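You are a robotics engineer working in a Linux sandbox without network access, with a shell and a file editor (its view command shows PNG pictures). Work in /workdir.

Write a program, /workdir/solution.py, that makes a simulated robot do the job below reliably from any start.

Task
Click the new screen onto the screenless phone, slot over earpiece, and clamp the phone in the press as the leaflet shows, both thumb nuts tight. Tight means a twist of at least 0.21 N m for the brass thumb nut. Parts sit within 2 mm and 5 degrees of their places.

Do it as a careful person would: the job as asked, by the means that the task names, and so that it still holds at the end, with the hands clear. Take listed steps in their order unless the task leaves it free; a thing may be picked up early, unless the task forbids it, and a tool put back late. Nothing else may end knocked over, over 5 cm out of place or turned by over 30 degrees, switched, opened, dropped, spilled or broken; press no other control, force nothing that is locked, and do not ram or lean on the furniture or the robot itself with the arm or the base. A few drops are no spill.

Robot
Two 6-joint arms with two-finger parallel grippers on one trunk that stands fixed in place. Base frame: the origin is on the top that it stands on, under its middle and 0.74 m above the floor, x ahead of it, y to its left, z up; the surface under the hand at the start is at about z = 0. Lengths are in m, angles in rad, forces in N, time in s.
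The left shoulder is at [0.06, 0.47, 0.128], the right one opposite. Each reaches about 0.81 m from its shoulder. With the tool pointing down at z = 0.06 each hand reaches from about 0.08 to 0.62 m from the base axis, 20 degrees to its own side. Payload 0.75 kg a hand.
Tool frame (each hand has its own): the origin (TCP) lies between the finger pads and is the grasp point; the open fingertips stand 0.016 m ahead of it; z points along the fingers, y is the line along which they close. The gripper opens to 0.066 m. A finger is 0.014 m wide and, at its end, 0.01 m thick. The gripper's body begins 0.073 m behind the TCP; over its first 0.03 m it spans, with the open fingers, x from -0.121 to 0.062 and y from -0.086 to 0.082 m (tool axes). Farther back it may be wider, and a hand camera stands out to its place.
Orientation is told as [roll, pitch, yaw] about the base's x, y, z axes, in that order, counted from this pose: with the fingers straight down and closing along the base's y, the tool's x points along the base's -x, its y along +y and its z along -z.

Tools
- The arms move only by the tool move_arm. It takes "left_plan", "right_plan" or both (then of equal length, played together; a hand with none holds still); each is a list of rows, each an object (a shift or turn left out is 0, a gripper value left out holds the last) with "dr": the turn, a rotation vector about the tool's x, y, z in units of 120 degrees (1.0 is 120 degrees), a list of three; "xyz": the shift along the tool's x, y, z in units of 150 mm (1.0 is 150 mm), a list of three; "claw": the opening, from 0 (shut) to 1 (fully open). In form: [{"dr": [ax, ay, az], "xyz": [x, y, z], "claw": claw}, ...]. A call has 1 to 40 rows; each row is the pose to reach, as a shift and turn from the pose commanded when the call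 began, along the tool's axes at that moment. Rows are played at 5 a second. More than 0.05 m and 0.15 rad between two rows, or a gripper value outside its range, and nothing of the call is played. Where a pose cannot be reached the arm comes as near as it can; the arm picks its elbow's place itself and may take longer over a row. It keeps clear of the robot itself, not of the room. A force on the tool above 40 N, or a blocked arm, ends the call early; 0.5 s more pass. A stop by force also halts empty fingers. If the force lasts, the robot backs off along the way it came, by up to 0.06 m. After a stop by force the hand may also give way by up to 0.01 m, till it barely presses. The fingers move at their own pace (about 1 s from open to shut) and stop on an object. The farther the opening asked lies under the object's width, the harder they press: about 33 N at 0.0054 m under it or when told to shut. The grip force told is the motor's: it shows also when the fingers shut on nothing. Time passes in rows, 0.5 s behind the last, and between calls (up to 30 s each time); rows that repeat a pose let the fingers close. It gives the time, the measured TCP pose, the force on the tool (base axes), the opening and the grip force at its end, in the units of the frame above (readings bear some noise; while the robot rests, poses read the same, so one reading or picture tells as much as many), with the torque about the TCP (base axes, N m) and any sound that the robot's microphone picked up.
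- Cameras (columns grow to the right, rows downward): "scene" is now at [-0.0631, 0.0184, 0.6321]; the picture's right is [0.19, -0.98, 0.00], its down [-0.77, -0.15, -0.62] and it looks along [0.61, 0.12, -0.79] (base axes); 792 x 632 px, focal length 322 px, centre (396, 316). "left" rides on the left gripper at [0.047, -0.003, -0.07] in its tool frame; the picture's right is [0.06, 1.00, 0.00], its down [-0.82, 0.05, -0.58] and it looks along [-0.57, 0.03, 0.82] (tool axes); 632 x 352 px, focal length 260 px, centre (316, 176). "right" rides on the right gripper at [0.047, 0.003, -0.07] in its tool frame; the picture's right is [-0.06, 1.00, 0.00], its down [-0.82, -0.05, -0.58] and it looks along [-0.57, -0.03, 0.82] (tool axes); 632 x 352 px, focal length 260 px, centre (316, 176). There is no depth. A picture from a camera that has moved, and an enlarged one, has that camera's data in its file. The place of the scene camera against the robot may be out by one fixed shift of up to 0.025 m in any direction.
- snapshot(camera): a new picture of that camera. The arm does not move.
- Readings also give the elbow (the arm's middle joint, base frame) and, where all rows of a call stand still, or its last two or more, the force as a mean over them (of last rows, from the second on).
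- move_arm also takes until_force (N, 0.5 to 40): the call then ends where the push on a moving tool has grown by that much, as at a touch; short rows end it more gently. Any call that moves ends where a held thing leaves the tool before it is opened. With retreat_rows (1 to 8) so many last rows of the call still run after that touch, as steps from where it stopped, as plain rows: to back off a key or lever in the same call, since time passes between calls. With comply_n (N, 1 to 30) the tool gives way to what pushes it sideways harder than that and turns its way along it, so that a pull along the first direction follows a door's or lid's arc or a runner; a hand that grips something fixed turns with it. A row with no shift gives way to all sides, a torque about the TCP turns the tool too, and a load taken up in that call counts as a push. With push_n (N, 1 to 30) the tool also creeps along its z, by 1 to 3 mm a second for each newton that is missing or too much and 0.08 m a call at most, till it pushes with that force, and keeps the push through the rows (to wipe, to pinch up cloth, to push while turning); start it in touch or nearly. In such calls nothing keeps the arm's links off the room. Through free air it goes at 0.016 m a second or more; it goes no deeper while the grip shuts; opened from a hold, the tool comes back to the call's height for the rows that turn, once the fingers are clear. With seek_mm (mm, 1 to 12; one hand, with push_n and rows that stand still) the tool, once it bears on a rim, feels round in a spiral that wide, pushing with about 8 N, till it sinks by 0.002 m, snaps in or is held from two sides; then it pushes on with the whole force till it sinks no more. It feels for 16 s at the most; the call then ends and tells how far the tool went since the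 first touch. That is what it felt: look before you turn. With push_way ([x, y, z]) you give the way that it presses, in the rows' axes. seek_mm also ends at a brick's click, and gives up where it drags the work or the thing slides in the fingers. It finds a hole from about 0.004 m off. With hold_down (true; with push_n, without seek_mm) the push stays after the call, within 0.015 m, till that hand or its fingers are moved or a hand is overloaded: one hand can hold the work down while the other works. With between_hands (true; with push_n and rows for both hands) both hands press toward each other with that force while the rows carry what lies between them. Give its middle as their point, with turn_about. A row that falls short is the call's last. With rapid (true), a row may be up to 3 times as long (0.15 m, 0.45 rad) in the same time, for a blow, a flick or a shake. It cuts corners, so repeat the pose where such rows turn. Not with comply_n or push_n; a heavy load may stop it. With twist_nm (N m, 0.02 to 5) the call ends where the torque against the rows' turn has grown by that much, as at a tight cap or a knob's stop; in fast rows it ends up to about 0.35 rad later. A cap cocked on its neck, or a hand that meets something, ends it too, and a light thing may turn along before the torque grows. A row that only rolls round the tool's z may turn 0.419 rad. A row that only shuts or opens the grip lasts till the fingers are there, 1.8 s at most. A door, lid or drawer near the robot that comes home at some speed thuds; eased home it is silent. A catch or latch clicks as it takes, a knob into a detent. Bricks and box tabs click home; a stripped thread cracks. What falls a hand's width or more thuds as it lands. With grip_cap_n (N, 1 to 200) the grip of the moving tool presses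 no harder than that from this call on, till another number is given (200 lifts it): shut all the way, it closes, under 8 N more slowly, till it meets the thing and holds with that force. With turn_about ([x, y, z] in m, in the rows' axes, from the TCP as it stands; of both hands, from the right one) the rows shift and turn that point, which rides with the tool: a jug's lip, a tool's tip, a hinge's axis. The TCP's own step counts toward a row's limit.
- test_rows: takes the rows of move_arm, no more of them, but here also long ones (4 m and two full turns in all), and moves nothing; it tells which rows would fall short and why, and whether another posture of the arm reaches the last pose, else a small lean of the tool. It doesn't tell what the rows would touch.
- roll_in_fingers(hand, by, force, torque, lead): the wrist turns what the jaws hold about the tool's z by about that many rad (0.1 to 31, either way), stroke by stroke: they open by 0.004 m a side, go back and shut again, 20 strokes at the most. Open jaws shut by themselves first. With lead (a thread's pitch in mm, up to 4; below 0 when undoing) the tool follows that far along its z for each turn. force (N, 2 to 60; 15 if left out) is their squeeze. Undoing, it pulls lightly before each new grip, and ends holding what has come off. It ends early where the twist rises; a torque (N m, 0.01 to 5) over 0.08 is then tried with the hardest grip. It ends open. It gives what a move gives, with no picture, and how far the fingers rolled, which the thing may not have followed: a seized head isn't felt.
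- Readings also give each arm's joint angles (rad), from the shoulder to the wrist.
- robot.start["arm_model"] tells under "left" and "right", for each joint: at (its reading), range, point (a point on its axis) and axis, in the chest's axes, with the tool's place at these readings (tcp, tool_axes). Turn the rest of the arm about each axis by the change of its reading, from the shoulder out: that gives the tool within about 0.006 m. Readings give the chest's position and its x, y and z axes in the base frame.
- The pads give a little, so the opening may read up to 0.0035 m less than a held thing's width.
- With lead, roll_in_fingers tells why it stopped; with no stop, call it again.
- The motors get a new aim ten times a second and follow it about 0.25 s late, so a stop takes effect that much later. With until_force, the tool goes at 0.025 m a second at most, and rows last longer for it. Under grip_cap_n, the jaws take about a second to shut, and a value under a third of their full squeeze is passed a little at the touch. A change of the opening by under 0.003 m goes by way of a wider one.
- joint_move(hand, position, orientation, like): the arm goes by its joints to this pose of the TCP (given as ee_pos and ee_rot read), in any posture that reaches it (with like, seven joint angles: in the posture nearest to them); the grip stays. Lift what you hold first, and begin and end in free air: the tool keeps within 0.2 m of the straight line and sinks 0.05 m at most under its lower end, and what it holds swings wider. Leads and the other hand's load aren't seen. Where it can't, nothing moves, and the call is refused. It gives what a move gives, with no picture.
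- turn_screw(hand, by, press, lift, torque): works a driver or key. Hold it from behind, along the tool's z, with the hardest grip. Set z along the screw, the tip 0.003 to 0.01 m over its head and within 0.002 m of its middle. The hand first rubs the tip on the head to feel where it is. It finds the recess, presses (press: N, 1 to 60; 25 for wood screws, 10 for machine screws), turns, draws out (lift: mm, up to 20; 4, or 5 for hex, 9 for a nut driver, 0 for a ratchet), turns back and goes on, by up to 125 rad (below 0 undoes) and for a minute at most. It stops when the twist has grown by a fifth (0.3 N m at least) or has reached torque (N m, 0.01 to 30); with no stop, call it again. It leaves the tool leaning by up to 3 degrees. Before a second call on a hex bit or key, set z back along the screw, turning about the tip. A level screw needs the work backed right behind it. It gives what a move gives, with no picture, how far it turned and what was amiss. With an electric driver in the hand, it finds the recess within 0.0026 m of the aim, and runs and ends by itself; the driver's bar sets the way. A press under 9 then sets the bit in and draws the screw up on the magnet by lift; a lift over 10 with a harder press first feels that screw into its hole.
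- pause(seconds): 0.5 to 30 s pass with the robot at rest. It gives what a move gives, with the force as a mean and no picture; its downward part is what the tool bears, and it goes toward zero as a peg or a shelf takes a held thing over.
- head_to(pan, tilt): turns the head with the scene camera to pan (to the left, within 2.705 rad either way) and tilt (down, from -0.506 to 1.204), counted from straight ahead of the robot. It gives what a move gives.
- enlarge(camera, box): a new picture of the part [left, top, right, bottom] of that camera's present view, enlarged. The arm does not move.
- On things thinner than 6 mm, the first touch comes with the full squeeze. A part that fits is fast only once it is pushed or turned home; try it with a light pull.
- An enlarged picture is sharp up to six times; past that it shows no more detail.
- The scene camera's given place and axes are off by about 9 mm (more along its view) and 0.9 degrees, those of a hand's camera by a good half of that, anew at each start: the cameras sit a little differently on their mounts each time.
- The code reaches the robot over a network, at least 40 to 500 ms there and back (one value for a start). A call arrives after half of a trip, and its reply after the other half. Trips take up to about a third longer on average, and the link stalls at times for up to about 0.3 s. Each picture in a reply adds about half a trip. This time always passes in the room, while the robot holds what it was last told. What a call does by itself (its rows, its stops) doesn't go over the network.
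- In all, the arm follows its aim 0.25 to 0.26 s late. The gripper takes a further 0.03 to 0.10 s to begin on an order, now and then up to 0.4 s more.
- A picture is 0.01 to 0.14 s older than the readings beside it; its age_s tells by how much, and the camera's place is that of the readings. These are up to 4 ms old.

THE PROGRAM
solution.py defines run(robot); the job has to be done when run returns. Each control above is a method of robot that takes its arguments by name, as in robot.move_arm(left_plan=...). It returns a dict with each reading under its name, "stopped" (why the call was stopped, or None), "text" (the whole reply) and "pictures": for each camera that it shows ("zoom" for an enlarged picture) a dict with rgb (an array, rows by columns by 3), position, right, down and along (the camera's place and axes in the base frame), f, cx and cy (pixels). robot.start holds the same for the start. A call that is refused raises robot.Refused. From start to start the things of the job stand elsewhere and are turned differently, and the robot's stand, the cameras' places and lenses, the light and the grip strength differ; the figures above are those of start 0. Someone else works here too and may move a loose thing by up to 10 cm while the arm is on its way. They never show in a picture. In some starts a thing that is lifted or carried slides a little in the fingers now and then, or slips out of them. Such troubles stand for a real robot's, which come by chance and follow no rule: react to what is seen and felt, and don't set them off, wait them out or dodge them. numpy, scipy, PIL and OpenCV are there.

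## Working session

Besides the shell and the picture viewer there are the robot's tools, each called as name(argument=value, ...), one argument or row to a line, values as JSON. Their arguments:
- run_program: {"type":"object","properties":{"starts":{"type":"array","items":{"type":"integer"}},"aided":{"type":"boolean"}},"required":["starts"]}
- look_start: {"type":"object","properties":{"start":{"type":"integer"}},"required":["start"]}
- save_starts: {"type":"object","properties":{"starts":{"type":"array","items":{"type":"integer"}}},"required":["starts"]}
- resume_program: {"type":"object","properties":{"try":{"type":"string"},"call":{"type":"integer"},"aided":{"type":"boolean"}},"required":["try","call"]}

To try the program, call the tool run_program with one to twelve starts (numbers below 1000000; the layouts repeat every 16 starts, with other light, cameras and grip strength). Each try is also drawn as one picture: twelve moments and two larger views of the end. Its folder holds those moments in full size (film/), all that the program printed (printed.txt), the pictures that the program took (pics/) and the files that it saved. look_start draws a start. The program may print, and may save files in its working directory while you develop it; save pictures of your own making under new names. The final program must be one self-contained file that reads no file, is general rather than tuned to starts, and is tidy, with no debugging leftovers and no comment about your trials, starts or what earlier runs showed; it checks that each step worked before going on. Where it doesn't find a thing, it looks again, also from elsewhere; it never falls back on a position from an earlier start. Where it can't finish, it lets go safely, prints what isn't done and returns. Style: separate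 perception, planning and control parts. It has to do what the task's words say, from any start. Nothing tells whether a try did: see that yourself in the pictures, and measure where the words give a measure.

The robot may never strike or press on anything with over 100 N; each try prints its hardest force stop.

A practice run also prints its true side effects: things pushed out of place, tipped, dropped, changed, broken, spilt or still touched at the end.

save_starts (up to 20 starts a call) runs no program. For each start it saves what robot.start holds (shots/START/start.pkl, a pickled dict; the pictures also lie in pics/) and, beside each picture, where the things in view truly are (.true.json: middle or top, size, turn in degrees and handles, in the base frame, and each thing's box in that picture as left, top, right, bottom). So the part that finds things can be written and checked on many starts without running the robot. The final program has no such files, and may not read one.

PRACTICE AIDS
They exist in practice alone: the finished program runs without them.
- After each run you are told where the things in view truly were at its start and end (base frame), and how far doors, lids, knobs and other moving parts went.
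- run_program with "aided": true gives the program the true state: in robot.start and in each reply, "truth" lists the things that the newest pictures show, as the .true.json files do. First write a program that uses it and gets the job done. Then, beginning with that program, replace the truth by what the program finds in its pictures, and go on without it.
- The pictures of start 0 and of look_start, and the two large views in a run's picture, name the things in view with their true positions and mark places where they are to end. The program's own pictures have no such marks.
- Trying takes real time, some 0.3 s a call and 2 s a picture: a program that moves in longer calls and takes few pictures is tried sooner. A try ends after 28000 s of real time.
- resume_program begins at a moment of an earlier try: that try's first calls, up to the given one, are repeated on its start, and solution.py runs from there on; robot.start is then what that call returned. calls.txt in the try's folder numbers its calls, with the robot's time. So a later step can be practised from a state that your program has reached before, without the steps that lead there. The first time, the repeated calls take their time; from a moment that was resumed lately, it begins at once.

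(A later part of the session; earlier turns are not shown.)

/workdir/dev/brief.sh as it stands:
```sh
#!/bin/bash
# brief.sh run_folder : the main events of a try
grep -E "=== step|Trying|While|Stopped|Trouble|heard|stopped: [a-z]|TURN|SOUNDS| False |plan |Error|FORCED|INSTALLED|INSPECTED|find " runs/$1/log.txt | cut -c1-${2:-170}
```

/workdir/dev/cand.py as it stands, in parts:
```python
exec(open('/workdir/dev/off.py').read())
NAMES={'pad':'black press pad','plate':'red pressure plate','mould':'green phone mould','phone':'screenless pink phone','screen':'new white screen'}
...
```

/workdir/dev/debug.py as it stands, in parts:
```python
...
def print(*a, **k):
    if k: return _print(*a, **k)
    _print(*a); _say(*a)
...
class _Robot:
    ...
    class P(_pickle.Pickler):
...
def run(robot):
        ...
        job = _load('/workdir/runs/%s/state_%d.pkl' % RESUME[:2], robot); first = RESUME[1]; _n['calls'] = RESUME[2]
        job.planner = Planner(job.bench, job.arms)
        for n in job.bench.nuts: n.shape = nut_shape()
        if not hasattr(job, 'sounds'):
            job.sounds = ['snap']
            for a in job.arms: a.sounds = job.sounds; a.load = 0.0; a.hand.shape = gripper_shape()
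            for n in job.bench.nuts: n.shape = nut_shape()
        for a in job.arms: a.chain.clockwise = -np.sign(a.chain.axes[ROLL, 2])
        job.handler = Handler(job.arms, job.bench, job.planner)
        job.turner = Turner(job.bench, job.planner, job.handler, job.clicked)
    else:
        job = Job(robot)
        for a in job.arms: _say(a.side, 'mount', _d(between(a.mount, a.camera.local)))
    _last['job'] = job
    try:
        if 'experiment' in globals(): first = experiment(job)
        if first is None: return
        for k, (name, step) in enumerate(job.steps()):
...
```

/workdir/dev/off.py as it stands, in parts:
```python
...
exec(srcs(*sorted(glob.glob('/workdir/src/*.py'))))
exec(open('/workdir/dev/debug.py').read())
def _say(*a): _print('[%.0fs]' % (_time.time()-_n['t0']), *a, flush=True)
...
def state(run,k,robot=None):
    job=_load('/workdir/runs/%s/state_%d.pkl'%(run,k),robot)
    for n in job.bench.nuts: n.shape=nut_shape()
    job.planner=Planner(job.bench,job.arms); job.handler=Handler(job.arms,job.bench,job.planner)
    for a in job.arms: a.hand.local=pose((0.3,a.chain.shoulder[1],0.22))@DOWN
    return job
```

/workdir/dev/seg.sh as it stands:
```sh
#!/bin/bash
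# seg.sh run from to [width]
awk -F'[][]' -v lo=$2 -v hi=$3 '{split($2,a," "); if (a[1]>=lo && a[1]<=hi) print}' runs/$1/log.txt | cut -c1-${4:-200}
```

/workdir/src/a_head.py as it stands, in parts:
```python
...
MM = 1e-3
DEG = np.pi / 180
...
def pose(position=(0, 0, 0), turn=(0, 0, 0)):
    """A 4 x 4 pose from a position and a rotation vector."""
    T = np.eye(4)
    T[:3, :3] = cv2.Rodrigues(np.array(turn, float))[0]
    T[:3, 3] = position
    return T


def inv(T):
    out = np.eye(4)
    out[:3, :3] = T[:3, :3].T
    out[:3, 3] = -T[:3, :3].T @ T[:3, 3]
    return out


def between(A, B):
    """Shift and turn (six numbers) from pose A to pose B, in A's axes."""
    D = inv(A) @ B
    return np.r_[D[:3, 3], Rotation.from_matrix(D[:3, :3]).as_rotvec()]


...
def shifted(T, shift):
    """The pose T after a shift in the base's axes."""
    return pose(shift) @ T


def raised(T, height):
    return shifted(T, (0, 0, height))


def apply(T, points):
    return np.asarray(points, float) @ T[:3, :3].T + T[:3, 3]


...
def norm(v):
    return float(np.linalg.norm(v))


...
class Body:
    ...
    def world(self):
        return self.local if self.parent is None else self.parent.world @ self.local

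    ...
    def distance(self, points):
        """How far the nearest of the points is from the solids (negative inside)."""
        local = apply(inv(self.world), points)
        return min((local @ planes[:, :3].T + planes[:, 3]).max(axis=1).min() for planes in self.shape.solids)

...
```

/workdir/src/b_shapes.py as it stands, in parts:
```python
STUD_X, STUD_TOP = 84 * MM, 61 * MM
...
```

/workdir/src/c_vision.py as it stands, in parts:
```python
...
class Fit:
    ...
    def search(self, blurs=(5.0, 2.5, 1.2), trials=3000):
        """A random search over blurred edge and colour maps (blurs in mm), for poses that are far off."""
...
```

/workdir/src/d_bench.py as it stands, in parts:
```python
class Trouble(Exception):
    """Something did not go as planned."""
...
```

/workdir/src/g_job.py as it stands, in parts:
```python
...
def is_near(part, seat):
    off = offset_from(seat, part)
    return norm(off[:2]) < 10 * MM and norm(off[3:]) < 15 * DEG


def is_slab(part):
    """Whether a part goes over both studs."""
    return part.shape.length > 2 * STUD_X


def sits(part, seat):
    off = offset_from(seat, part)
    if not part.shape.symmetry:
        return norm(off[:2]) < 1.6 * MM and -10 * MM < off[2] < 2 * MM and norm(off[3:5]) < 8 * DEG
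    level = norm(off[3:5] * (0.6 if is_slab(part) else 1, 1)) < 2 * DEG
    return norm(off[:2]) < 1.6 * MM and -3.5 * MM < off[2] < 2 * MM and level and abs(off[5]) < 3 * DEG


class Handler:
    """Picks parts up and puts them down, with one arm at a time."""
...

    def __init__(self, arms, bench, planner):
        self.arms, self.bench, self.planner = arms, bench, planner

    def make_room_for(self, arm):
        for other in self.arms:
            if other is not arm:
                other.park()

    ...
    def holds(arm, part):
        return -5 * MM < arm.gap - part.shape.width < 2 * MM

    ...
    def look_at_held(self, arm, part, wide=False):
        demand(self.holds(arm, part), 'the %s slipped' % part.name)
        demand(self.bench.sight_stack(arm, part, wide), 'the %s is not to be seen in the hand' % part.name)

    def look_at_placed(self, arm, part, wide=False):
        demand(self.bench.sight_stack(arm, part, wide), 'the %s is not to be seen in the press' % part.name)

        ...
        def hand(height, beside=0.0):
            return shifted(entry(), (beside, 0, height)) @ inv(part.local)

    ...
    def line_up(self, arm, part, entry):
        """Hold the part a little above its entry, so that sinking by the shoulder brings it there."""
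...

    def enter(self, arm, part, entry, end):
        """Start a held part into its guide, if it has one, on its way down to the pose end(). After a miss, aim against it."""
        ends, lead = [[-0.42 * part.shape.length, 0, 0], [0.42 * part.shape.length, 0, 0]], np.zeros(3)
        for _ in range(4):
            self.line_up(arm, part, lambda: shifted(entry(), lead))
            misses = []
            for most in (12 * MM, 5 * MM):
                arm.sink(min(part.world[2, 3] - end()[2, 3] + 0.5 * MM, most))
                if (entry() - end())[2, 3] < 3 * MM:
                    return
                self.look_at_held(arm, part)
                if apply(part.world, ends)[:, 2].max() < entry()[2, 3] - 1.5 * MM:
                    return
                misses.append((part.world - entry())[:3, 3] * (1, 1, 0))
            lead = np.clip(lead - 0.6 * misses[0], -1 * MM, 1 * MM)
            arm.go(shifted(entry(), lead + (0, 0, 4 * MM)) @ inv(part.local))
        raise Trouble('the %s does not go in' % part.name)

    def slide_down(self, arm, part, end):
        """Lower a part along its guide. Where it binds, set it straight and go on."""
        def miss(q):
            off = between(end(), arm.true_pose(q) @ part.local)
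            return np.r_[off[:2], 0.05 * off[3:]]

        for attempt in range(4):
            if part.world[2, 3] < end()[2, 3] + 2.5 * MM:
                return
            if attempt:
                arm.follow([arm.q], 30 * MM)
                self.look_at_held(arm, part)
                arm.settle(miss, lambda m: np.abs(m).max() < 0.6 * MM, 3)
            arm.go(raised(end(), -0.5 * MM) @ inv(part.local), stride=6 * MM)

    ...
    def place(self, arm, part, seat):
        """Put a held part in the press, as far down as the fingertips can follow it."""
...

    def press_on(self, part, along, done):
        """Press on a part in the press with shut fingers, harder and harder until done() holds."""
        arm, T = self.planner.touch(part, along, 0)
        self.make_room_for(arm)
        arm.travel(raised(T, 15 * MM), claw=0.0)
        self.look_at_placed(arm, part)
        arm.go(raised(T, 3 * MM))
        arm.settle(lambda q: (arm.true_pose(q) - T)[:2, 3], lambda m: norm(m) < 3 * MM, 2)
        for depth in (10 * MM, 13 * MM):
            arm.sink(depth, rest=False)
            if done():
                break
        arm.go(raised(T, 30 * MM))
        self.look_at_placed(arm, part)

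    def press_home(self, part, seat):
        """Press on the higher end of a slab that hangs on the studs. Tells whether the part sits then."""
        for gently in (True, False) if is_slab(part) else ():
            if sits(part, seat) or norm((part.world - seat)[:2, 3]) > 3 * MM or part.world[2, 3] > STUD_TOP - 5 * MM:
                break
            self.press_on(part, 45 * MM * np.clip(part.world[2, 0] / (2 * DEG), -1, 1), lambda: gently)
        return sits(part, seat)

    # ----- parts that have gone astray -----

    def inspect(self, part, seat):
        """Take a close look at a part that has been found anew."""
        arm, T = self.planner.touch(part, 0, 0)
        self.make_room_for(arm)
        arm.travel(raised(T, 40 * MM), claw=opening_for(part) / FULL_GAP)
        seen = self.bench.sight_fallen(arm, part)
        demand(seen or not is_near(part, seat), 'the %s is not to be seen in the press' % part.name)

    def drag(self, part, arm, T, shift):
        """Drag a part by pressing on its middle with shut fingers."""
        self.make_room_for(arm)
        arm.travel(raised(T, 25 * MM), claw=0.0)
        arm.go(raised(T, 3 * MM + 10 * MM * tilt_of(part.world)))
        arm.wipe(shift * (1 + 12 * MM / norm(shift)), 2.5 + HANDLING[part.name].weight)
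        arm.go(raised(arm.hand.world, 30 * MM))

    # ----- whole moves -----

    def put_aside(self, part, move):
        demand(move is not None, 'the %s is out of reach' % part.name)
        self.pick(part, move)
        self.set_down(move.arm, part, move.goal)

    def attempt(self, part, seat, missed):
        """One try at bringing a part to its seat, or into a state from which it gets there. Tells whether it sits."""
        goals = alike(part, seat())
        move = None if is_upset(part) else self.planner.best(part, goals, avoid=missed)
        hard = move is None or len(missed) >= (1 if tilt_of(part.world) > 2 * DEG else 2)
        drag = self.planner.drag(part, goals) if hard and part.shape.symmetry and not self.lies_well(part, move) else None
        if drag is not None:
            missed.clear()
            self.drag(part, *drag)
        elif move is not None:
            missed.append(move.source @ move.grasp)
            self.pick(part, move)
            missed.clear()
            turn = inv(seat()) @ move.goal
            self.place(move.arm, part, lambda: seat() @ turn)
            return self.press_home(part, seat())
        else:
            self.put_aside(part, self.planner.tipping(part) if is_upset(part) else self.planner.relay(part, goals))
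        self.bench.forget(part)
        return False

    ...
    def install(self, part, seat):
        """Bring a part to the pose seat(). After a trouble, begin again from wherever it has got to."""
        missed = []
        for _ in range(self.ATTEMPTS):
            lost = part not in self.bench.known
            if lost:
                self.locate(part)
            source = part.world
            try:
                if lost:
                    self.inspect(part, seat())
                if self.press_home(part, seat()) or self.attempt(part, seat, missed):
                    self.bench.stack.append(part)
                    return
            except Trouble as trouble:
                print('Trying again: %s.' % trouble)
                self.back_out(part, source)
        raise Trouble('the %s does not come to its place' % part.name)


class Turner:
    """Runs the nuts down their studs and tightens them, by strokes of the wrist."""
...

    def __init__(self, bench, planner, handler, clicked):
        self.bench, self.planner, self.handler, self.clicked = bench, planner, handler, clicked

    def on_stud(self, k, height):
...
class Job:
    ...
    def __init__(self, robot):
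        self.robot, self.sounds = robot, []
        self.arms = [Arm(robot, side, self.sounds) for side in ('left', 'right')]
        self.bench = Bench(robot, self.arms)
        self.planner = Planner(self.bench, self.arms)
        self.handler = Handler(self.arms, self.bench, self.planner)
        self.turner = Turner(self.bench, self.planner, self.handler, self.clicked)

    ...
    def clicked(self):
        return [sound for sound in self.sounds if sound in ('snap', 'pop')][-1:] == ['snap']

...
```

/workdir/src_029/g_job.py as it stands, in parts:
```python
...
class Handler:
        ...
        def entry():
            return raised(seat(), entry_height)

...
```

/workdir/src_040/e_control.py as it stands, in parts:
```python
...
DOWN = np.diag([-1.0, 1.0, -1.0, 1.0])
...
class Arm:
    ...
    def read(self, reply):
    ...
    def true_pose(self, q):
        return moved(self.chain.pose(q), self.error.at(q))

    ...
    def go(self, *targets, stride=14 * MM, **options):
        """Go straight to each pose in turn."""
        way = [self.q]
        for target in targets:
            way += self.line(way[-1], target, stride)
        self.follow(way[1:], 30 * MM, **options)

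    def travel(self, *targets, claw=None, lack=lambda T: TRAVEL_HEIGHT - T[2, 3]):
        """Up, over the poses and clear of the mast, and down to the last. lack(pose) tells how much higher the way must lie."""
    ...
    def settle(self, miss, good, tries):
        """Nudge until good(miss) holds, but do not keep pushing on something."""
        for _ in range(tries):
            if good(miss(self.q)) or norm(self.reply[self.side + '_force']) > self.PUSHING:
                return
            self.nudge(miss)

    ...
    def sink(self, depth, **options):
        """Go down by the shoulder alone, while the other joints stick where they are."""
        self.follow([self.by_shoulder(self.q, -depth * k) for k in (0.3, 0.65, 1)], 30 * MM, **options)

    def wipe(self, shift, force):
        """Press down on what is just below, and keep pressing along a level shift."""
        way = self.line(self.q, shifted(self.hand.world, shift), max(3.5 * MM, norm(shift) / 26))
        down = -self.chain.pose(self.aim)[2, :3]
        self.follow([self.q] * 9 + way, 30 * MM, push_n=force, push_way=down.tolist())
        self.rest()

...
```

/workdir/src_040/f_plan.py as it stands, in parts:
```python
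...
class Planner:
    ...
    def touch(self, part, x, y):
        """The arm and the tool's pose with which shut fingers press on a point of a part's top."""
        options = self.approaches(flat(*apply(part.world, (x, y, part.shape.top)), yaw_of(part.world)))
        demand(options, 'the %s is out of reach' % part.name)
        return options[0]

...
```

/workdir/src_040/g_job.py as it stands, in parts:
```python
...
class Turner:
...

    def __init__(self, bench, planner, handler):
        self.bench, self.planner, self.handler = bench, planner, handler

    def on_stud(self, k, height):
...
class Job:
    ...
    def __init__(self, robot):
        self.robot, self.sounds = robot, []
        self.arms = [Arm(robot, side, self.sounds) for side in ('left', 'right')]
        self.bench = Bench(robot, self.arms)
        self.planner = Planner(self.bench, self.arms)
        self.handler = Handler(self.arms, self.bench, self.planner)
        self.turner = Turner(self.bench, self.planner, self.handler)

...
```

```bash
cd /workdir; cat > /tmp/t.py <<'EOF'
import re,glob,numpy as np
np.set_printoptions(precision=1,suppress=True,linewidth=200)
rows=[]
for r in sorted(glob.glob('/workdir/runs/04[04]_*')):
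    last={}; step=0
    for l in open(r+'/log.txt'):
        m=re.search(r'=== step (\d)',l)
        if m: step=int(m.group(1))
        m=re.search(r'\[ *(\d+).*?\] +([lr]) (\S+) \d+ rows; at \((.*?) \|.*lag \[(.*?)\]',l)
        if not m: continue
        p=np.array(m.group(4).split(),float); lag=np.array(m.group(5).split(),float); s=m.group(2)
        if m.group(3)=='sink/enter' and s in last and last[s][2]!='sink/enter':
            p0,lag0,_=last[s]; sh=np.array([60,470 if s=='l' else -470]); rad=p0[:2]-sh; R=np.linalg.norm(rad); rad/=R
            d=p-p0; exp=d[2]*(128-p0[2])/R
            rows.append((step,R,d[:2]@rad-exp,d[0]*-rad[1]+d[1]*rad[0],*lag0,*lag))
            if step in(2,3) or abs(rows[-1][2])>1.2: print(r[-8:],m.group(1),step,s,'R %.0f dz %.1f radial %.1f tang %.1f'%(R,d[2],*rows[-1][2:4]),lag0,lag)
        last[s]=(p,lag,m.group(3))
a=np.array(rows)
for st in (1,2,3,5,6,7): b=a[a[:,0]==st]; print(st,len(b),'radial mean %.2f sd %.2f tang sd %.2f'%(b[:,2].mean(),b[:,2].std(),b[:,3].std()))
EOF
python3 /tmp/t.py; for r in runs/04[04]_*; do awk '/=== step 3/{on=1} /=== step 4/{on=0} on' $r/log.txt | grep -A6 "go/let_go" | grep "in press" | head -1 | sed 's/.*in press//; s/in hand.*//' | tr '\n' ' '; awk '/=== step 2/{on=1} /=== step 3/{on=0} on' $r/log.txt | grep "in press" | tail -1 | sed 's/.*in press//; s/in hand.*//'; done
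```

```text
start104 53 2 r R 523 dz -5.1 radial -0.3 tang -0.4 [ 0.5  2.2 -0.6 -2.1  1.2 -3.8] [-1.6 -3.8 -1.6  1.5  3.8  1.1]
start104 92 3 r R 522 dz -1.8 radial 0.1 tang 0.4 [ 0.6 -1.1  1.3 -1.5  0.   1. ] [-0.1 -3.  -2.4  1.7  3.  -3.4]
start104 195 3 r R 523 dz -5.1 radial -0.3 tang -0.0 [-0.3 -1.4  2.1  0.4 -3.3  5.3] [-0.4  0.8 -1.8  1.   3.3 -0.6]
start108 54 2 r R 529 dz -5.9 radial 0.2 tang 0.1 [-0.2  2.7 -2.  -1.6 -0.7  1.6] [-0.2 -1.7 -2.7  2.1  2.1 -0.6]
start108 77 3 r R 529 dz -4.3 radial 0.0 tang -0.1 [ 0.   0.3 -0.8 -1.   1.5  1.3] [-0.1 -2.4  1.7  0.1 -2.6  0. ]
start108 155 7 r R 596 dz -2.4 radial 1.3 tang 0.0 [-0.6  0.9 -1.5  0.4  3.8  0.7] [  0.1 -11.4  -2.8   1.1  -3.2  -0.4]
start112 55 2 r R 586 dz -7.2 radial -0.7 tang -0.5 [ 0.8  1.  -2.4 -1.6 -0.7  2.9] [ 0.  -2.7 -0.6 -2.9  3.5  0.1]
start112 76 3 r R 586 dz -4.0 radial 0.7 tang -0.1 [ 0.9 -3.4  6.5 -1.9 -9.6  1.2] [ 0.1 -1.1  0.5 -0.2 -5.7 -1. ]
start113 58 2 r R 548 dz -8.1 radial 0.4 tang 0.2 [-0.1  0.6 -5.6 -3.2  3.7 -3.4] [ 0.1 -2.9 -0.2 -1.4 -2.3  1.9]
start113 79 3 r R 546 dz -2.8 radial 0.7 tang -0.3 [ 0.5  2.4 -0.2  0.6 -0.6  0.4] [ 0.1 -0.8 -0.  -1.3 -1.9  0.2]
start114 55 2 r R 442 dz -8.0 radial 0.4 tang -0.4 [ 0.8  0.5 -1.2 -0.8  2.3  2.4] [-1.2 -0.9 -3.   0.5  2.1 -2.3]
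start114 80 3 r R 441 dz -3.6 radial 0.4 tang 1.1 [ 1.4  2.   0.2 -3.6 -0.9  6.9] [ 1.4  0.4 -0.9  0.5  1.2  2.2]
start114 174 7 r R 510 dz -8.2 radial 1.2 tang 0.2 [-0.5  0.6  1.5 -0.7 -2.5 -0.4] [ 0.8 -3.  -0.3 -0.1 -5.2  1.6]
start115 67 2 l R 393 dz -8.1 radial -0.5 tang -0.5 [ 0.2  0.1 -0.3 -0.2 -2.3  3. ] [ 0.1 -2.4  1.2  3.5 -0.6 -6.6]
start115 148 3 l R 392 dz -5.2 radial -0.7 tang 0.1 [-0.3  0.3 -0.6 -0.5  0.1  1.5] [-0.5  1.5 -0.9 -2.8  3.1  3.2]
start115 289 7 l R 343 dz -7.6 radial 1.3 tang 1.0 [-2.1  0.4 -2.7  2.1  4.8 -5.6] [-3.5 -9.  -2.2  0.3 -1.5 -2.5]
start116 58 2 l R 390 dz -6.9 radial -0.1 tang 0.1 [-0.2  1.5 -0.3  4.3 -2.2 -3.4] [-0.9 -3.1  0.3  1.1 -1.1 -6.3]
start116 90 3 l R 392 dz -5.1 radial -1.4 tang -0.5 [ 0.1  0.5 -1.5 -2.7  1.6  0.8] [-0.3 -0.8  0.5 -2.1  6.4 -0.9]
start117 58 2 r R 512 dz -7.1 radial -0.2 tang -1.0 [ 0.5 -0.2 -2.9 -1.4  2.   2.4] [-1.7 -5.7  1.5 -0.8 -1.4 -1.7]
start117 68 2 r R 513 dz -6.0 radial -0.7 tang -1.3 [ 0.4 -1.4  0.4  0.1 -1.6 -2.4] [-2.  -7.   1.5 -0.7  1.9 -3.3]
start117 94 3 r R 512 dz -2.2 radial -0.7 tang -0.4 [-0.2  0.1 -0.4  1.4  0.2 -0.6] [-0.  -8.5  8.5 -0.5 -5.4 -1.8]
start117 330 6 r R 511 dz -9.0 radial 1.3 tang -0.2 [-0.6  1.7 -2.7 -1.3  0.4 -4.3] [ 0.3 -1.5 -7.4 -0.9  2.7 -0.9]
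start117 1111 7 l R 490 dz -6.8 radial 1.5 tang 0.7 [-0.2 -0.2  0.9  0.8 -0.6  0.3] [-1.7 -3.9 -2.5  0.8 -5.7  9.4]
start105 91 2 r R 509 dz -5.2 radial 0.1 tang -0.5 [ 0.5 -0.6  1.8  1.5 -3.4  1.6] [-0.7 -5.1  1.1  0.  -2.7 -0.7]
start105 114 3 r R 510 dz -4.1 radial -0.7 tang -0.1 [ 0.1 -0.3  0.6  0.6  0.7 -0.2] [-0.2 -0.1  0.5  1.7  4.   0.2]
start106 59 2 r R 591 dz -7.8 radial 0.2 tang 0.1 [ 0.2 -1.1  0.8 -2.  -1.6  1.5] [ 0.1 -1.6  0.1  0.1 -1.2 -0.5]
start106 81 3 r R 589 dz -3.8 radial 0.8 tang -0.4 [-0.2 -0.9  1.8 -1.1 -0.6  0.9] [ 0.7 -0.6 -1.7 -3.4 -0.7  1.7]
start106 160 7 l R 413 dz -8.4 radial 1.7 tang 0.8 [-0.8  2.8 -1.6  1.5  2.7 -0.8] [-2.4 -2.4 -1.6 -0.1 -4.  -0.6]
start107 58 2 r R 502 dz -7.5 radial 0.3 tang -0.3 [ 0.  -1.9  0.4  0.2  0.1 -0.7] [ 0.1 -3.6 -0.  -0.1 -0.7 -1.6]
start107 80 3 r R 502 dz -3.1 radial 0.4 tang -0.1 [ 0.1  2.4 -0.2  0.1 -3.7  3.1] [ 0.1  0.1 -1.1 -0.3 -1.2  0.4]
start109 57 2 r R 535 dz -6.5 radial 0.3 tang 0.1 [-0.3 -1.1  1.2 -1.3 -3.4 -3.8] [-0.2 -4.4  3.1  1.1 -6.  -1.5]
start109 79 3 r R 535 dz -6.5 radial 0.3 tang -0.2 [ 0.7 -4.5  1.4  0.3 -1.5 -1.8] [ 0.1 -1.4  4.  -0.7 -6.8 -1.7]
start109 160 7 r R 453 dz -10.7 radial 1.2 tang 0.1 [-1.1  0.7 -1.4  3.5  4.6 -2.4] [ 0.4  2.6 -2.2 -1.  -1.2  1.2]
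start110 54 2 r R 512 dz -7.7 radial 0.6 tang -0.3 [ 0.3 -0.5  0.4 -2.9 -1.   0.6] [-0.2 -3.3  0.9  0.7 -3.6 -0.1]
start110 76 3 r R 511 dz -3.1 radial 0.2 tang -0.4 [ 0.3  0.8 -2.2  1.   4.6 -0.9] [-0.4 -0.2 -5.6 -0.4  6.1 -2.5]
start111 57 2 r R 582 dz -5.2 radial -0.1 tang -0.4 [ 1.2  3.1 -7.4 -2.4  6.2 -0.2] [-0.4 -3.4 -6.1 -1.   7.9  4.5]
start111 82 3 r R 582 dz -4.1 radial -2.4 tang -0.3 [ 0.2 -1.3  2.3  0.1 -3.6 -2.1] [-0.2 -6.3 11.  -1.4  0.2  0.9]
start118 71 2 r R 551 dz -8.8 radial -0.1 tang 0.4 [-0.5 -1.2  0.6  0.1 -2.1  1.7] [ 0.9  1.7 -3.9 -0.7  3.6 -1.1]
start118 92 3 r R 549 dz -3.8 radial 0.6 tang -0.2 [ 2.1  2.5 -1.9 -5.9 -1.9  6. ] [-0.2 -1.6  3.4 -0.3 -6.8 -0.7]
start119 54 2 r R 547 dz -6.7 radial -0.3 tang -0.2 [ 1.1  1.7 -2.6 -2.1  0.2  2.6] [-0.5 -2.7 -1.   0.6  0.6 -0.9]
start119 78 3 r R 546 dz -2.3 radial 0.1 tang -0.6 [-0.3  2.9 -2.4  0.2  1.2 -0.1] [-0.5 -2.9  1.2 -1.5 -2.2 -2. ]
start119 230 7 r R 469 dz -10.2 radial 1.2 tang 0.2 [-1.4 -1.8  1.4  0.6 -1.9  0.2] [-0.4 -0.6 -1.2  1.1 -3.5  0.6]
1 16 radial mean -0.04 sd 0.42 tang sd 0.34
2 17 radial mean -0.03 sd 0.38 tang sd 0.43
3 17 radial mean -0.11 sd 0.83 tang sd 0.38
5 15 radial mean 0.06 sd 0.44 tang sd 0.45
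6 31 radial mean 0.11 sd 0.49 tang sd 0.66
7 43 radial mean 0.59 sd 0.48 tang sd 0.54
 (-1.4 0.7 30.3 | -0.1 -0.8 176.4)   (-1.8 0.6 23.2 | -0.8 -1.0 -179.8) 
 (-0.3 0.3 28.8 | 0.2 0.3 179.8)   (-0.1 0.5 21.8 | -0.4 0.1 179.9) 
 (0.4 0.4 28.6 | 0.1 0.3 179.9)   (0.3 0.5 21.9 | -0.4 0.1 179.8) 
 (-0.8 0.7 29.4 | -0.1 -0.2 -179.5)   (-1.0 0.6 21.7 | -0.6 0.2 -179.9) 
 (1.1 0.8 29.0 | 0.1 0.0 -179.9)   (0.6 0.5 21.9 | -0.5 0.2 -179.8) 
 (0.1 -0.5 28.5 | 0.1 0.1 179.9)   (0.6 -0.6 21.8 | -0.4 -0.0 179.8) 
 (-1.2 -0.8 28.6 | 0.1 0.1 -179.8)   (-0.7 -0.6 21.8 | -0.4 -0.0 -179.8) 
 (-0.2 0.8 30.4 | -0.2 -0.2 -179.6)   (-0.6 0.4 24.0 | -1.2 -0.6 -179.6) 
 (-0.9 0.5 28.7 | 0.6 0.1 -179.8)   (-0.9 0.3 21.7 | -0.0 0.2 -179.9) 
 (-0.6 -0.1 29.0 | 0.7 0.2 -179.8)   (-0.7 -0.1 22.1 | 0.2 0.1 179.7) 
 (-1.2 1.4 29.0 | 0.7 -0.0 179.9)   (-1.1 0.8 21.8 | 0.1 0.2 -179.9) 
 (0.5 -0.2 28.6 | 0.3 0.4 -179.7)   (0.2 -0.6 21.6 | -0.3 0.3 -179.8) 
 (-0.7 -0.7 28.8 | 0.5 0.0 -179.8)   (-0.7 -0.7 21.7 | -0.3 0.2 -179.8) 
 (-2.9 0.7 28.9 | 0.6 0.1 -179.5)   (-0.7 0.0 21.9 | 0.0 0.1 -179.7) 
 (-0.9 0.3 28.9 | 0.6 0.0 -179.7)   (-1.0 -0.1 21.8 | 0.1 0.2 -179.8) 
 (-0.6 0.6 28.7 | 0.8 0.4 -179.9)   (-1.0 0.7 23.0 | 0.1 -0.8 180.0) 
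```

```bash
cd /workdir; dev/brief.sh 044_start105 200 | grep -v "TURN" | sed -n 9,70p; grep -n -B3 -A3 "out of reach" runs/044_start105/log.txt | cut -c1-330 | head -40
```

```text
[ 13   93s] === step 1 put the mould on the studs
[ 13   93s] plan mould ('1.90', 'left', 'grasp', '(-0.2 0.0 14.5 | 0.0 -15.0 0.0)', 'goal', '(318.3 -35.2 14.0 | 0.0 0.0 -90.9)')
[ 21  120s]     move_arm stopped: stopped in row 1 (left hand): the held thing left the tool; the commanded pose is now the measured one ['stopped in row 1 (left hand): the held thing left the tool; t
[ 22  120s] Trying again: the left arm was stopped in row 1 (left hand): the held thing left the tool.
[ 27  133s] find mould True (226.8 76.2 1.9 | 0.2 -1.3 67.0) f.mould:1.00/227
[ 30  142s] plan mould ('1.75', 'right', 'grasp', '(1.2 0.0 16.0 | 0.0 -10.0 0.0)', 'goal', '(318.3 -35.2 14.0 | 0.0 0.0 89.1)')
[ 74  243s] === step 2 lay the phone in the mould
[ 74  243s] plan phone ('0.28', 'right', 'grasp', '(-4.0 0.0 11.3 | 0.0 0.0 180.0)', 'goal', '(318.1 -35.8 22.0 | 0.0 0.0 -90.9)')
[ 97  295s] === step 3 lay the screen on the phone
[ 97  295s] plan screen ('0.37', 'right', 'grasp', '(-4.0 0.0 9.3 | 0.0 0.0 180.0)', 'goal', '(318.0 -36.1 28.5 | 0.0 0.0 -90.7)')
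[118  330s] === step 4 click the screen on
[123  339s]     move_arm stopped: None ['heard: snap']
[126  344s] === step 5 lay the pad on
[126  344s] plan pad ('1.73', 'left', 'grasp', '(-0.2 0.0 14.0 | 0.0 -15.0 0.0)', 'goal', '(318.3 -35.2 29.5 | 0.0 0.0 -90.9)')
[137  382s]     move_arm stopped: stopped in row 10 (left hand): the held thing left the tool; the commanded pose is now the measured one ['stopped in row 10 (left hand): the held thing left the tool;
[138  383s] Trying again: the left arm was stopped in row 10 (left hand): the held thing left the tool.
[145  436s] find pad True (302.7 -36.3 49.0 | -44.5 -1.1 89.9) f.pad:0.76/144
[148  449s] plan pad None
[148  449s] plan pad None
[148  451s] plan pad ('0.35', 'right', 'grasp', '(4.0 0.0 12.8 | 0.0 0.0 0.0)', 'goal', '(318.3 -35.2 29.5 | 0.0 0.0 89.1)')
[148  452s] plan pad ('0.86', 'right', 'grasp', '(2.6 0.0 13.6 | 0.0 -5.0 0.0)', 'goal', '(318.3 -35.2 29.5 | 0.0 0.0 89.1)')
[148  452s] plan pad ('0.32', 'right', 'grasp', '(4.0 0.0 12.8 | 0.0 0.0 0.0)', 'goal', '(318.3 -35.2 29.5 | 0.0 0.0 89.1)')
[148  452s] plan pad ('0.32', 'right', 'grasp', '(4.0 0.0 12.8 | 0.0 0.0 0.0)', 'goal', '(318.3 -35.2 29.5 | 0.0 0.0 89.1)')
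[157  477s] find pad True (238.4 -22.4 -0.5 | 0.2 -0.2 87.7) f.pad:1.00/124
[160  486s] plan pad None
[160  486s] plan pad None
[160  488s] plan pad ('0.35', 'right', 'grasp', '(4.0 0.0 12.8 | 0.0 0.0 0.0)', 'goal', '(318.3 -35.2 29.5 | 0.0 0.0 89.1)')
[169  507s] find pad True (220.9 14.1 -0.8 | 0.2 -0.1 88.5) f.pad:0.99/144
[172  516s] plan pad ('0.94', 'right', 'grasp', '(4.0 0.0 15.8 | 0.0 0.0 0.0)', 'goal', '(318.3 -35.2 29.5 | 0.0 0.0 89.1)')
[195  549s] === step 6 lay the plate on
[195  549s] plan plate ('3.08', 'left', 'grasp', '(-0.2 0.0 15.0 | 0.0 -15.0 0.0)', 'goal', '(318.3 -35.2 37.5 | 0.0 0.0 -90.9)')
[238  629s] === step 7 run the nuts down
[238  629s] plan nut ('1.26', 'right', 'grasp', '(-4.1 0.0 19.5 | 0.0 -15.0 0.0)', 'goal', '(319.5 48.8 55.0 | 0.0 0.0 59.1)')
[238  633s] plan nut ('1.40', 'right', 'grasp', '(4.1 0.0 17.5 | 0.0 15.0 0.0)', 'goal', '(317.0 -119.2 55.0 | 0.0 0.0 59.1)')
[238  633s] plan nut ('0.06', 'right', 'grasp', '(0.0 0.0 17.8 | 0.0 0.0 0.0)', 'goal', '(317.0 -119.2 55.0 | 0.0 0.0 59.1)')
[238  635s] plan nut ('2.17', 'right', 'grasp', '(4.1 0.0 17.5 | 0.0 15.0 0.0)', 'goal', '(319.5 48.8 55.0 | 0.0 0.0 -90.9)')
[238  635s] plan nut ('0.06', 'right', 'grasp', '(0.0 0.0 17.8 | 0.0 0.0 0.0)', 'goal', '(317.0 -119.2 55.0 | 0.0 0.0 59.1)')
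[242  649s] part nut False {} hand moved (0.00 0.00 0.00 | 0.00 0.00 0.00) err (-3.93 4.66 1.95 | 0.68 0.39 -3.13)
[242  649s] Trying again: the nut is not where it was.
[247  657s] find nut True (182.6 -107.3 -0.8 | 0.0 -0.1 -0.0) f.nut:0.98/80
[250  666s] plan nut ('0.05', 'right', 'grasp', '(0.0 0.0 17.8 | 0.0 0.0 0.0)', 'goal', '(317.0 -119.2 55.0 | 0.0 0.0 59.1)')
[312  774s] plan nut ('2.17', 'right', 'grasp', '(4.1 0.0 17.5 | 0.0 15.0 0.0)', 'goal', '(319.5 48.8 55.0 | 0.0 0.0 -90.9)')
[318  782s] Trying again: the right arm was out of reach.
[323  788s] find nut True (187.6 -397.7 2.7 | -0.1 -0.0 0.0) f.nut:0.98/82
[326  797s] plan nut ('2.17', 'right', 'grasp', '(4.1 0.0 17.5 | 0.0 15.0 0.0)', 'goal', '(319.5 48.8 55.0 | 0.0 0.0 -90.9)')
[330  805s] Trying again: the right arm was out of reach.
[335  812s] find nut True (187.6 -397.7 2.7 | -0.1 -0.0 0.0) f.nut:0.98/82
[338  821s] plan nut ('2.31', 'right', 'grasp', '(5.4 0.0 17.1 | 0.0 20.0 0.0)', 'goal', '(319.5 48.8 55.0 | 0.0 0.0 -75.9)')
[396  943s] === step 8 tighten the nuts
[531 1142s] SOUNDS ['snap'] calls 531 real 1142
422-[316  781s] part nut True {} hand moved (1.03 -0.31 -0.15 | -0.13 0.08 -0.04) err (7.26 4.71 1.93 | 0.46 1.49 -3.19)
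423-[316  781s]        c.nut:0.93/76
424-[316  781s]        tip in part [-5.57  0.46 26.98]
425:[317  782s]     move_arm stopped: None ["right hand out of reach, approached as far as the arm can: row 3 (row 3: the arm would meet the robot's body; short by 0.005 m and 0.0 rad)"]
426:[318  782s] Trying again: the right arm was out of reach.
427-[319  783s]     r grip/back_out/install 1 rows; at (188.6 -397.0 35.9 | -0.1 15.4 -15.2) lag [ 0.9  1.1 -0.  -0.7 -0.6  5. ] F [-0.3, -0.5, -0.1] Tz -0.04 gap 44.3
428-[320  785s]     r travel/park 14 rows; at (299.8 -470.2 219.9 | 0.0 0.4 0.0) lag [-0.8  3.6 -2.5 -0.   5.1 -1.5] F [0.9, -0.8, -0.7] Tz 0.0 gap 44.3
429-[323  788s] find nut True (187.6 -397.7 2.7 | -0.1 -0.0 0.0) f.nut:0.98/82
--
436-[328  804s] part nut True {} hand moved (-2.33 1.44 0.50 | 0.04 1.35 0.41) err (-7.00 8.14 -1.00 | -0.01 2.02 -2.58)
437-[328  804s]        c.nut:0.92/74
438-[328  804s]        tip in part [-2.66  2.68 61.79]
439:[329  805s]     move_arm stopped: None ["right hand out of reach, approached as far as the arm can: row 2 (row 2: the arm would meet the robot's body; short by 0.008 m and 0.0 rad)"]
440:[330  805s] Trying again: the right arm was out of reach.
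441-[331  806s]     r grip/back_out/install 1 rows; at (186.1 -391.7 61.3 | 0.1 16.0 74.8) lag [ 0.5 -0.2  0.2 -0.4 -0.1  2.5] F [-0.6, 0.2, 0.5] Tz -0.01 gap 44.3
442-[332  809s]     r travel/park 19 rows; at (300.2 -469.6 219.0 | 0.2 0.3 -0.4) lag [-0.4  3.8  0.1  2.8  0.7  5.7] F [0.8, 0.0, -0.8] Tz 0.07 gap 44.3
443-[335  812s] find nut True (187.6 -397.7 2.7 | -0.1 -0.0 0.0) f.nut:0.98/82
```

```bash
cd /workdir; cp -r src src_044; python3 - <<'EOF'
p='src/g_job.py'; s=open(p).read()
old=s[s.index("    def enter(self, arm, part, entry, end):"):s.index("    def slide_down(")]
new='''    def enter(self, arm, part, entry, end):
        """Start a held part into its guide, if it has one, on its way down to the pose end(). After a miss, aim against it."""
        ends, lead = [[-0.42 * part.shape.length, 0, 0], [0.42 * part.shape.length, 0, 0]], np.zeros(3)
        guided = (entry() - end())[2, 3] > 3 * MM
        for attempt in range(4):
            self.line_up(arm, part, lambda: shifted(entry(), lead))
            misses = []
            for most in (12 * MM, 5 * MM) if guided else (12 * MM,):
                arm.sink(min(part.world[2, 3] - end()[2, 3] + 0.5 * MM, most))
                if guided:
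                    self.look_at_held(arm, part)
                misses.append((part.world - entry())[:3, 3] * (1, 1, 0))
                if guided and apply(part.world, ends)[:, 2].max() < entry()[2, 3] - 1.5 * MM:
                    return
            if not guided and norm(misses[0]) < (1.2 + 0.3 * attempt ** 2) * MM:
                return
            lead = np.clip(lead - (0.6 if guided else 0.3) * misses[0], -1 * MM, 1 * MM)
            arm.go(shifted(entry(), lead + (0, 0, 4 * MM)) @ inv(part.local))
        raise Trouble('the %s does not go in' % part.name)

'''
s=s.replace(old,new)
old=s[s.index("    def press_home(self, part, seat):"):s.index("    # ----- parts that have gone astray")]
new='''    def press_home(self, part, seat):
        """Press on the higher end of a slab that hangs on the studs."""
        for gently in (True, False):
            if sits(part, seat) or norm((part.world - seat)[:2, 3]) > 3 * MM or part.world[2, 3] > STUD_TOP - 5 * MM:
                return
            self.press_on(part, 45 * MM * np.clip(part.world[2, 0] / (2 * DEG), -1, 1), lambda: gently)

    def slide_home(self, screen, seat):
        """Slide a screen that lies a little off on the phone to its place: by its middle, or by an end if it is turned."""
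        for _ in range(4):
            off = between(seat, screen.world)
            if self.clicked() or sits(screen, seat) or not is_near(screen, seat) or abs(off[2]) > 4 * MM:
                return
            spots = np.array([(x * MM, 0, screen.shape.top) for x in ((-42, 42) if abs(off[5]) > 2 * DEG else (0,))])
            shifts = (apply(seat, spots) - apply(screen.world, spots)) * (1, 1, 0)
            k = np.linalg.norm(shifts, axis=1).argmax()
            arm, T = self.planner.touch(screen, spots[k, 0], 0)
            self.hover(screen, arm, T)
            arm.wipe(shifts[k] * (1 + 3 * MM / max(norm(shifts[k]), 1 * MM)), 2.7)
            arm.go(raised(arm.hand.world, 30 * MM))
            screen.local = shifted(screen.local, shifts[k] / len(spots))
            self.look_at_placed(arm, screen, wide=True)

    def see_home(self, part, seat):
        """Help a part that is nearly in its place. Tells whether it sits then."""
        if is_slab(part):
            self.press_home(part, seat)
        elif part is self.bench.screen:
            self.slide_home(part, seat)
        return sits(part, seat) or (part is self.bench.screen and self.clicked())

'''
s=s.replace(old,new)
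old=s[s.index("    def press_on(self, part, along, done):"):s.index("        for depth in (10 * MM, 13 * MM):")]
new='''    def hover(self, part, arm, T):
        """Bring shut fingers just over the pose T, in which they touch a part in the press."""
        self.make_room_for(arm)
        arm.travel(raised(T, 15 * MM), claw=0.0)
        self.look_at_placed(arm, part)
        arm.go(raised(T, 3 * MM))
        arm.settle(lambda q: (arm.true_pose(q) - T)[:2, 3], lambda m: norm(m) < 3 * MM, 2)

    def press_on(self, part, along, done):
        """Press on a part in the press with shut fingers, and then harder unless done() holds."""
        arm, T = self.planner.touch(part, along, 0)
        self.hover(part, arm, T)
'''
s=s.replace(old,new)
s=s.replace("            return self.press_home(part, seat())","            return self.see_home(part, seat())")
s=s.replace("if self.press_home(part, seat()) or self.attempt","if self.see_home(part, seat()) or self.attempt")
s=s.replace("""    def __init__(self, arms, bench, planner):
        self.arms, self.bench, self.planner = arms, bench, planner
""","""    def __init__(self, arms, bench, planner, clicked):
        self.arms, self.bench, self.planner, self.clicked = arms, bench, planner, clicked
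""")
s=s.replace("Handler(self.arms, self.bench, self.planner)","Handler(self.arms, self.bench, self.planner, self.clicked)")
s=s.replace("""    def __init__(self, bench, planner, handler, clicked):
        self.bench, self.planner, self.handler, self.clicked = bench, planner, handler, clicked
""","""    def __init__(self, bench, planner, handler):
        self.bench, self.planner, self.handler, self.clicked = bench, planner, handler, handler.clicked
""")
s=s.replace("Turner(self.bench, self.planner, self.handler, self.clicked)","Turner(self.bench, self.planner, self.handler)")
open(p,'w').write(s)
for p in ('dev/debug.py','dev/off.py'):
    s=open(p).read()
    s=s.replace("Turner(job.bench, job.planner, job.handler, job.clicked)","Turner(job.bench, job.planner, job.handler)")
    s=s.replace("Handler(job.arms, job.bench, job.planner)","Handler(job.arms, job.bench, job.planner, job.clicked)").replace("Handler(job.arms,job.bench,job.planner)","Handler(job.arms,job.bench,job.planner,job.clicked)")
    open(p,'w').write(s)
EOF
cat > /tmp/t.py <<'EOF'
exec(open('/workdir/dev/off.py').read())
job=state('044_start105',7); P=job.planner; b=job.bench
for x,y,z,r,p,yaw in [(188.6,-397.0,22,0,15,-15.2),(186.1,-391.7,50,0,16,74.8)]:
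    T=pose(np.array([x,y,z])*MM,Rotation.from_euler('xyz',[r,p,yaw],degrees=True).as_rotvec())@DOWN
    pts=apply(T,P.body_points); print(b.fixtures[0].distance(pts)*1e3)
EOF
python3 /tmp/t.py; dev/seg.sh 044_start105 338 347 170 | grep rows
```

```text
5.193719029222013
6.098279136932567
[339  825s]     r travel/pick 12 rows; at (192.1 -394.9 80.5 | 0.1 20.1 29.9) lag [-5.4  3.5  0.2  0.  -1.1 -3.4] F [-0.4, -0.2, -0.7] Tz -0.02 gap 44.3
[341  828s]     r go/pick 5 rows; at (190.5 -395.5 41.6 | 0.1 20.3 30.1) lag [-3.9 -0.2  4.  -0.   1.2 -5.7] F [-0.8, 0.5, -1.2] Tz 0.05 gap 44.3
[343  830s]     r go/pick 7 rows; at (190.7 -394.7 21.2 | -0.0 20.3 29.8) lag [-0.7 -0.3  1.5  1.2  3.4  2.9] F [-0.8, -1.1, 0.3] Tz 0.05 gap 44.1
[344  831s]     r grip/pick/attempt 1 rows; at (190.7 -394.3 21.3 | 0.2 20.2 29.9) lag [-1.6 -0.3  1.   3.5  3.8 -1. ] F [-1.3, 0.0, -0.3] Tz 0.01 gap 28.6
[345  839s]     r travel/carry 31 rows; at (237.0 43.2 77.8 | -0.0 20.2 -76.2) lag [-3.8 -0.9  3.   2.8  1.7 -2.5] F [-1.7, -2.7, -2.5] Tz -0.03 gap 28.6
[347  843s]     r go/bring_over 10 rows; at (322.4 43.5 93.9 | 0.1 18.6 -76.1) lag [-3.5 -4.9  3.1 -2.6 -0.8 -1.6] F [-1.5, -3.2, -2.0] Tz 0.01 gap 28.6
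```

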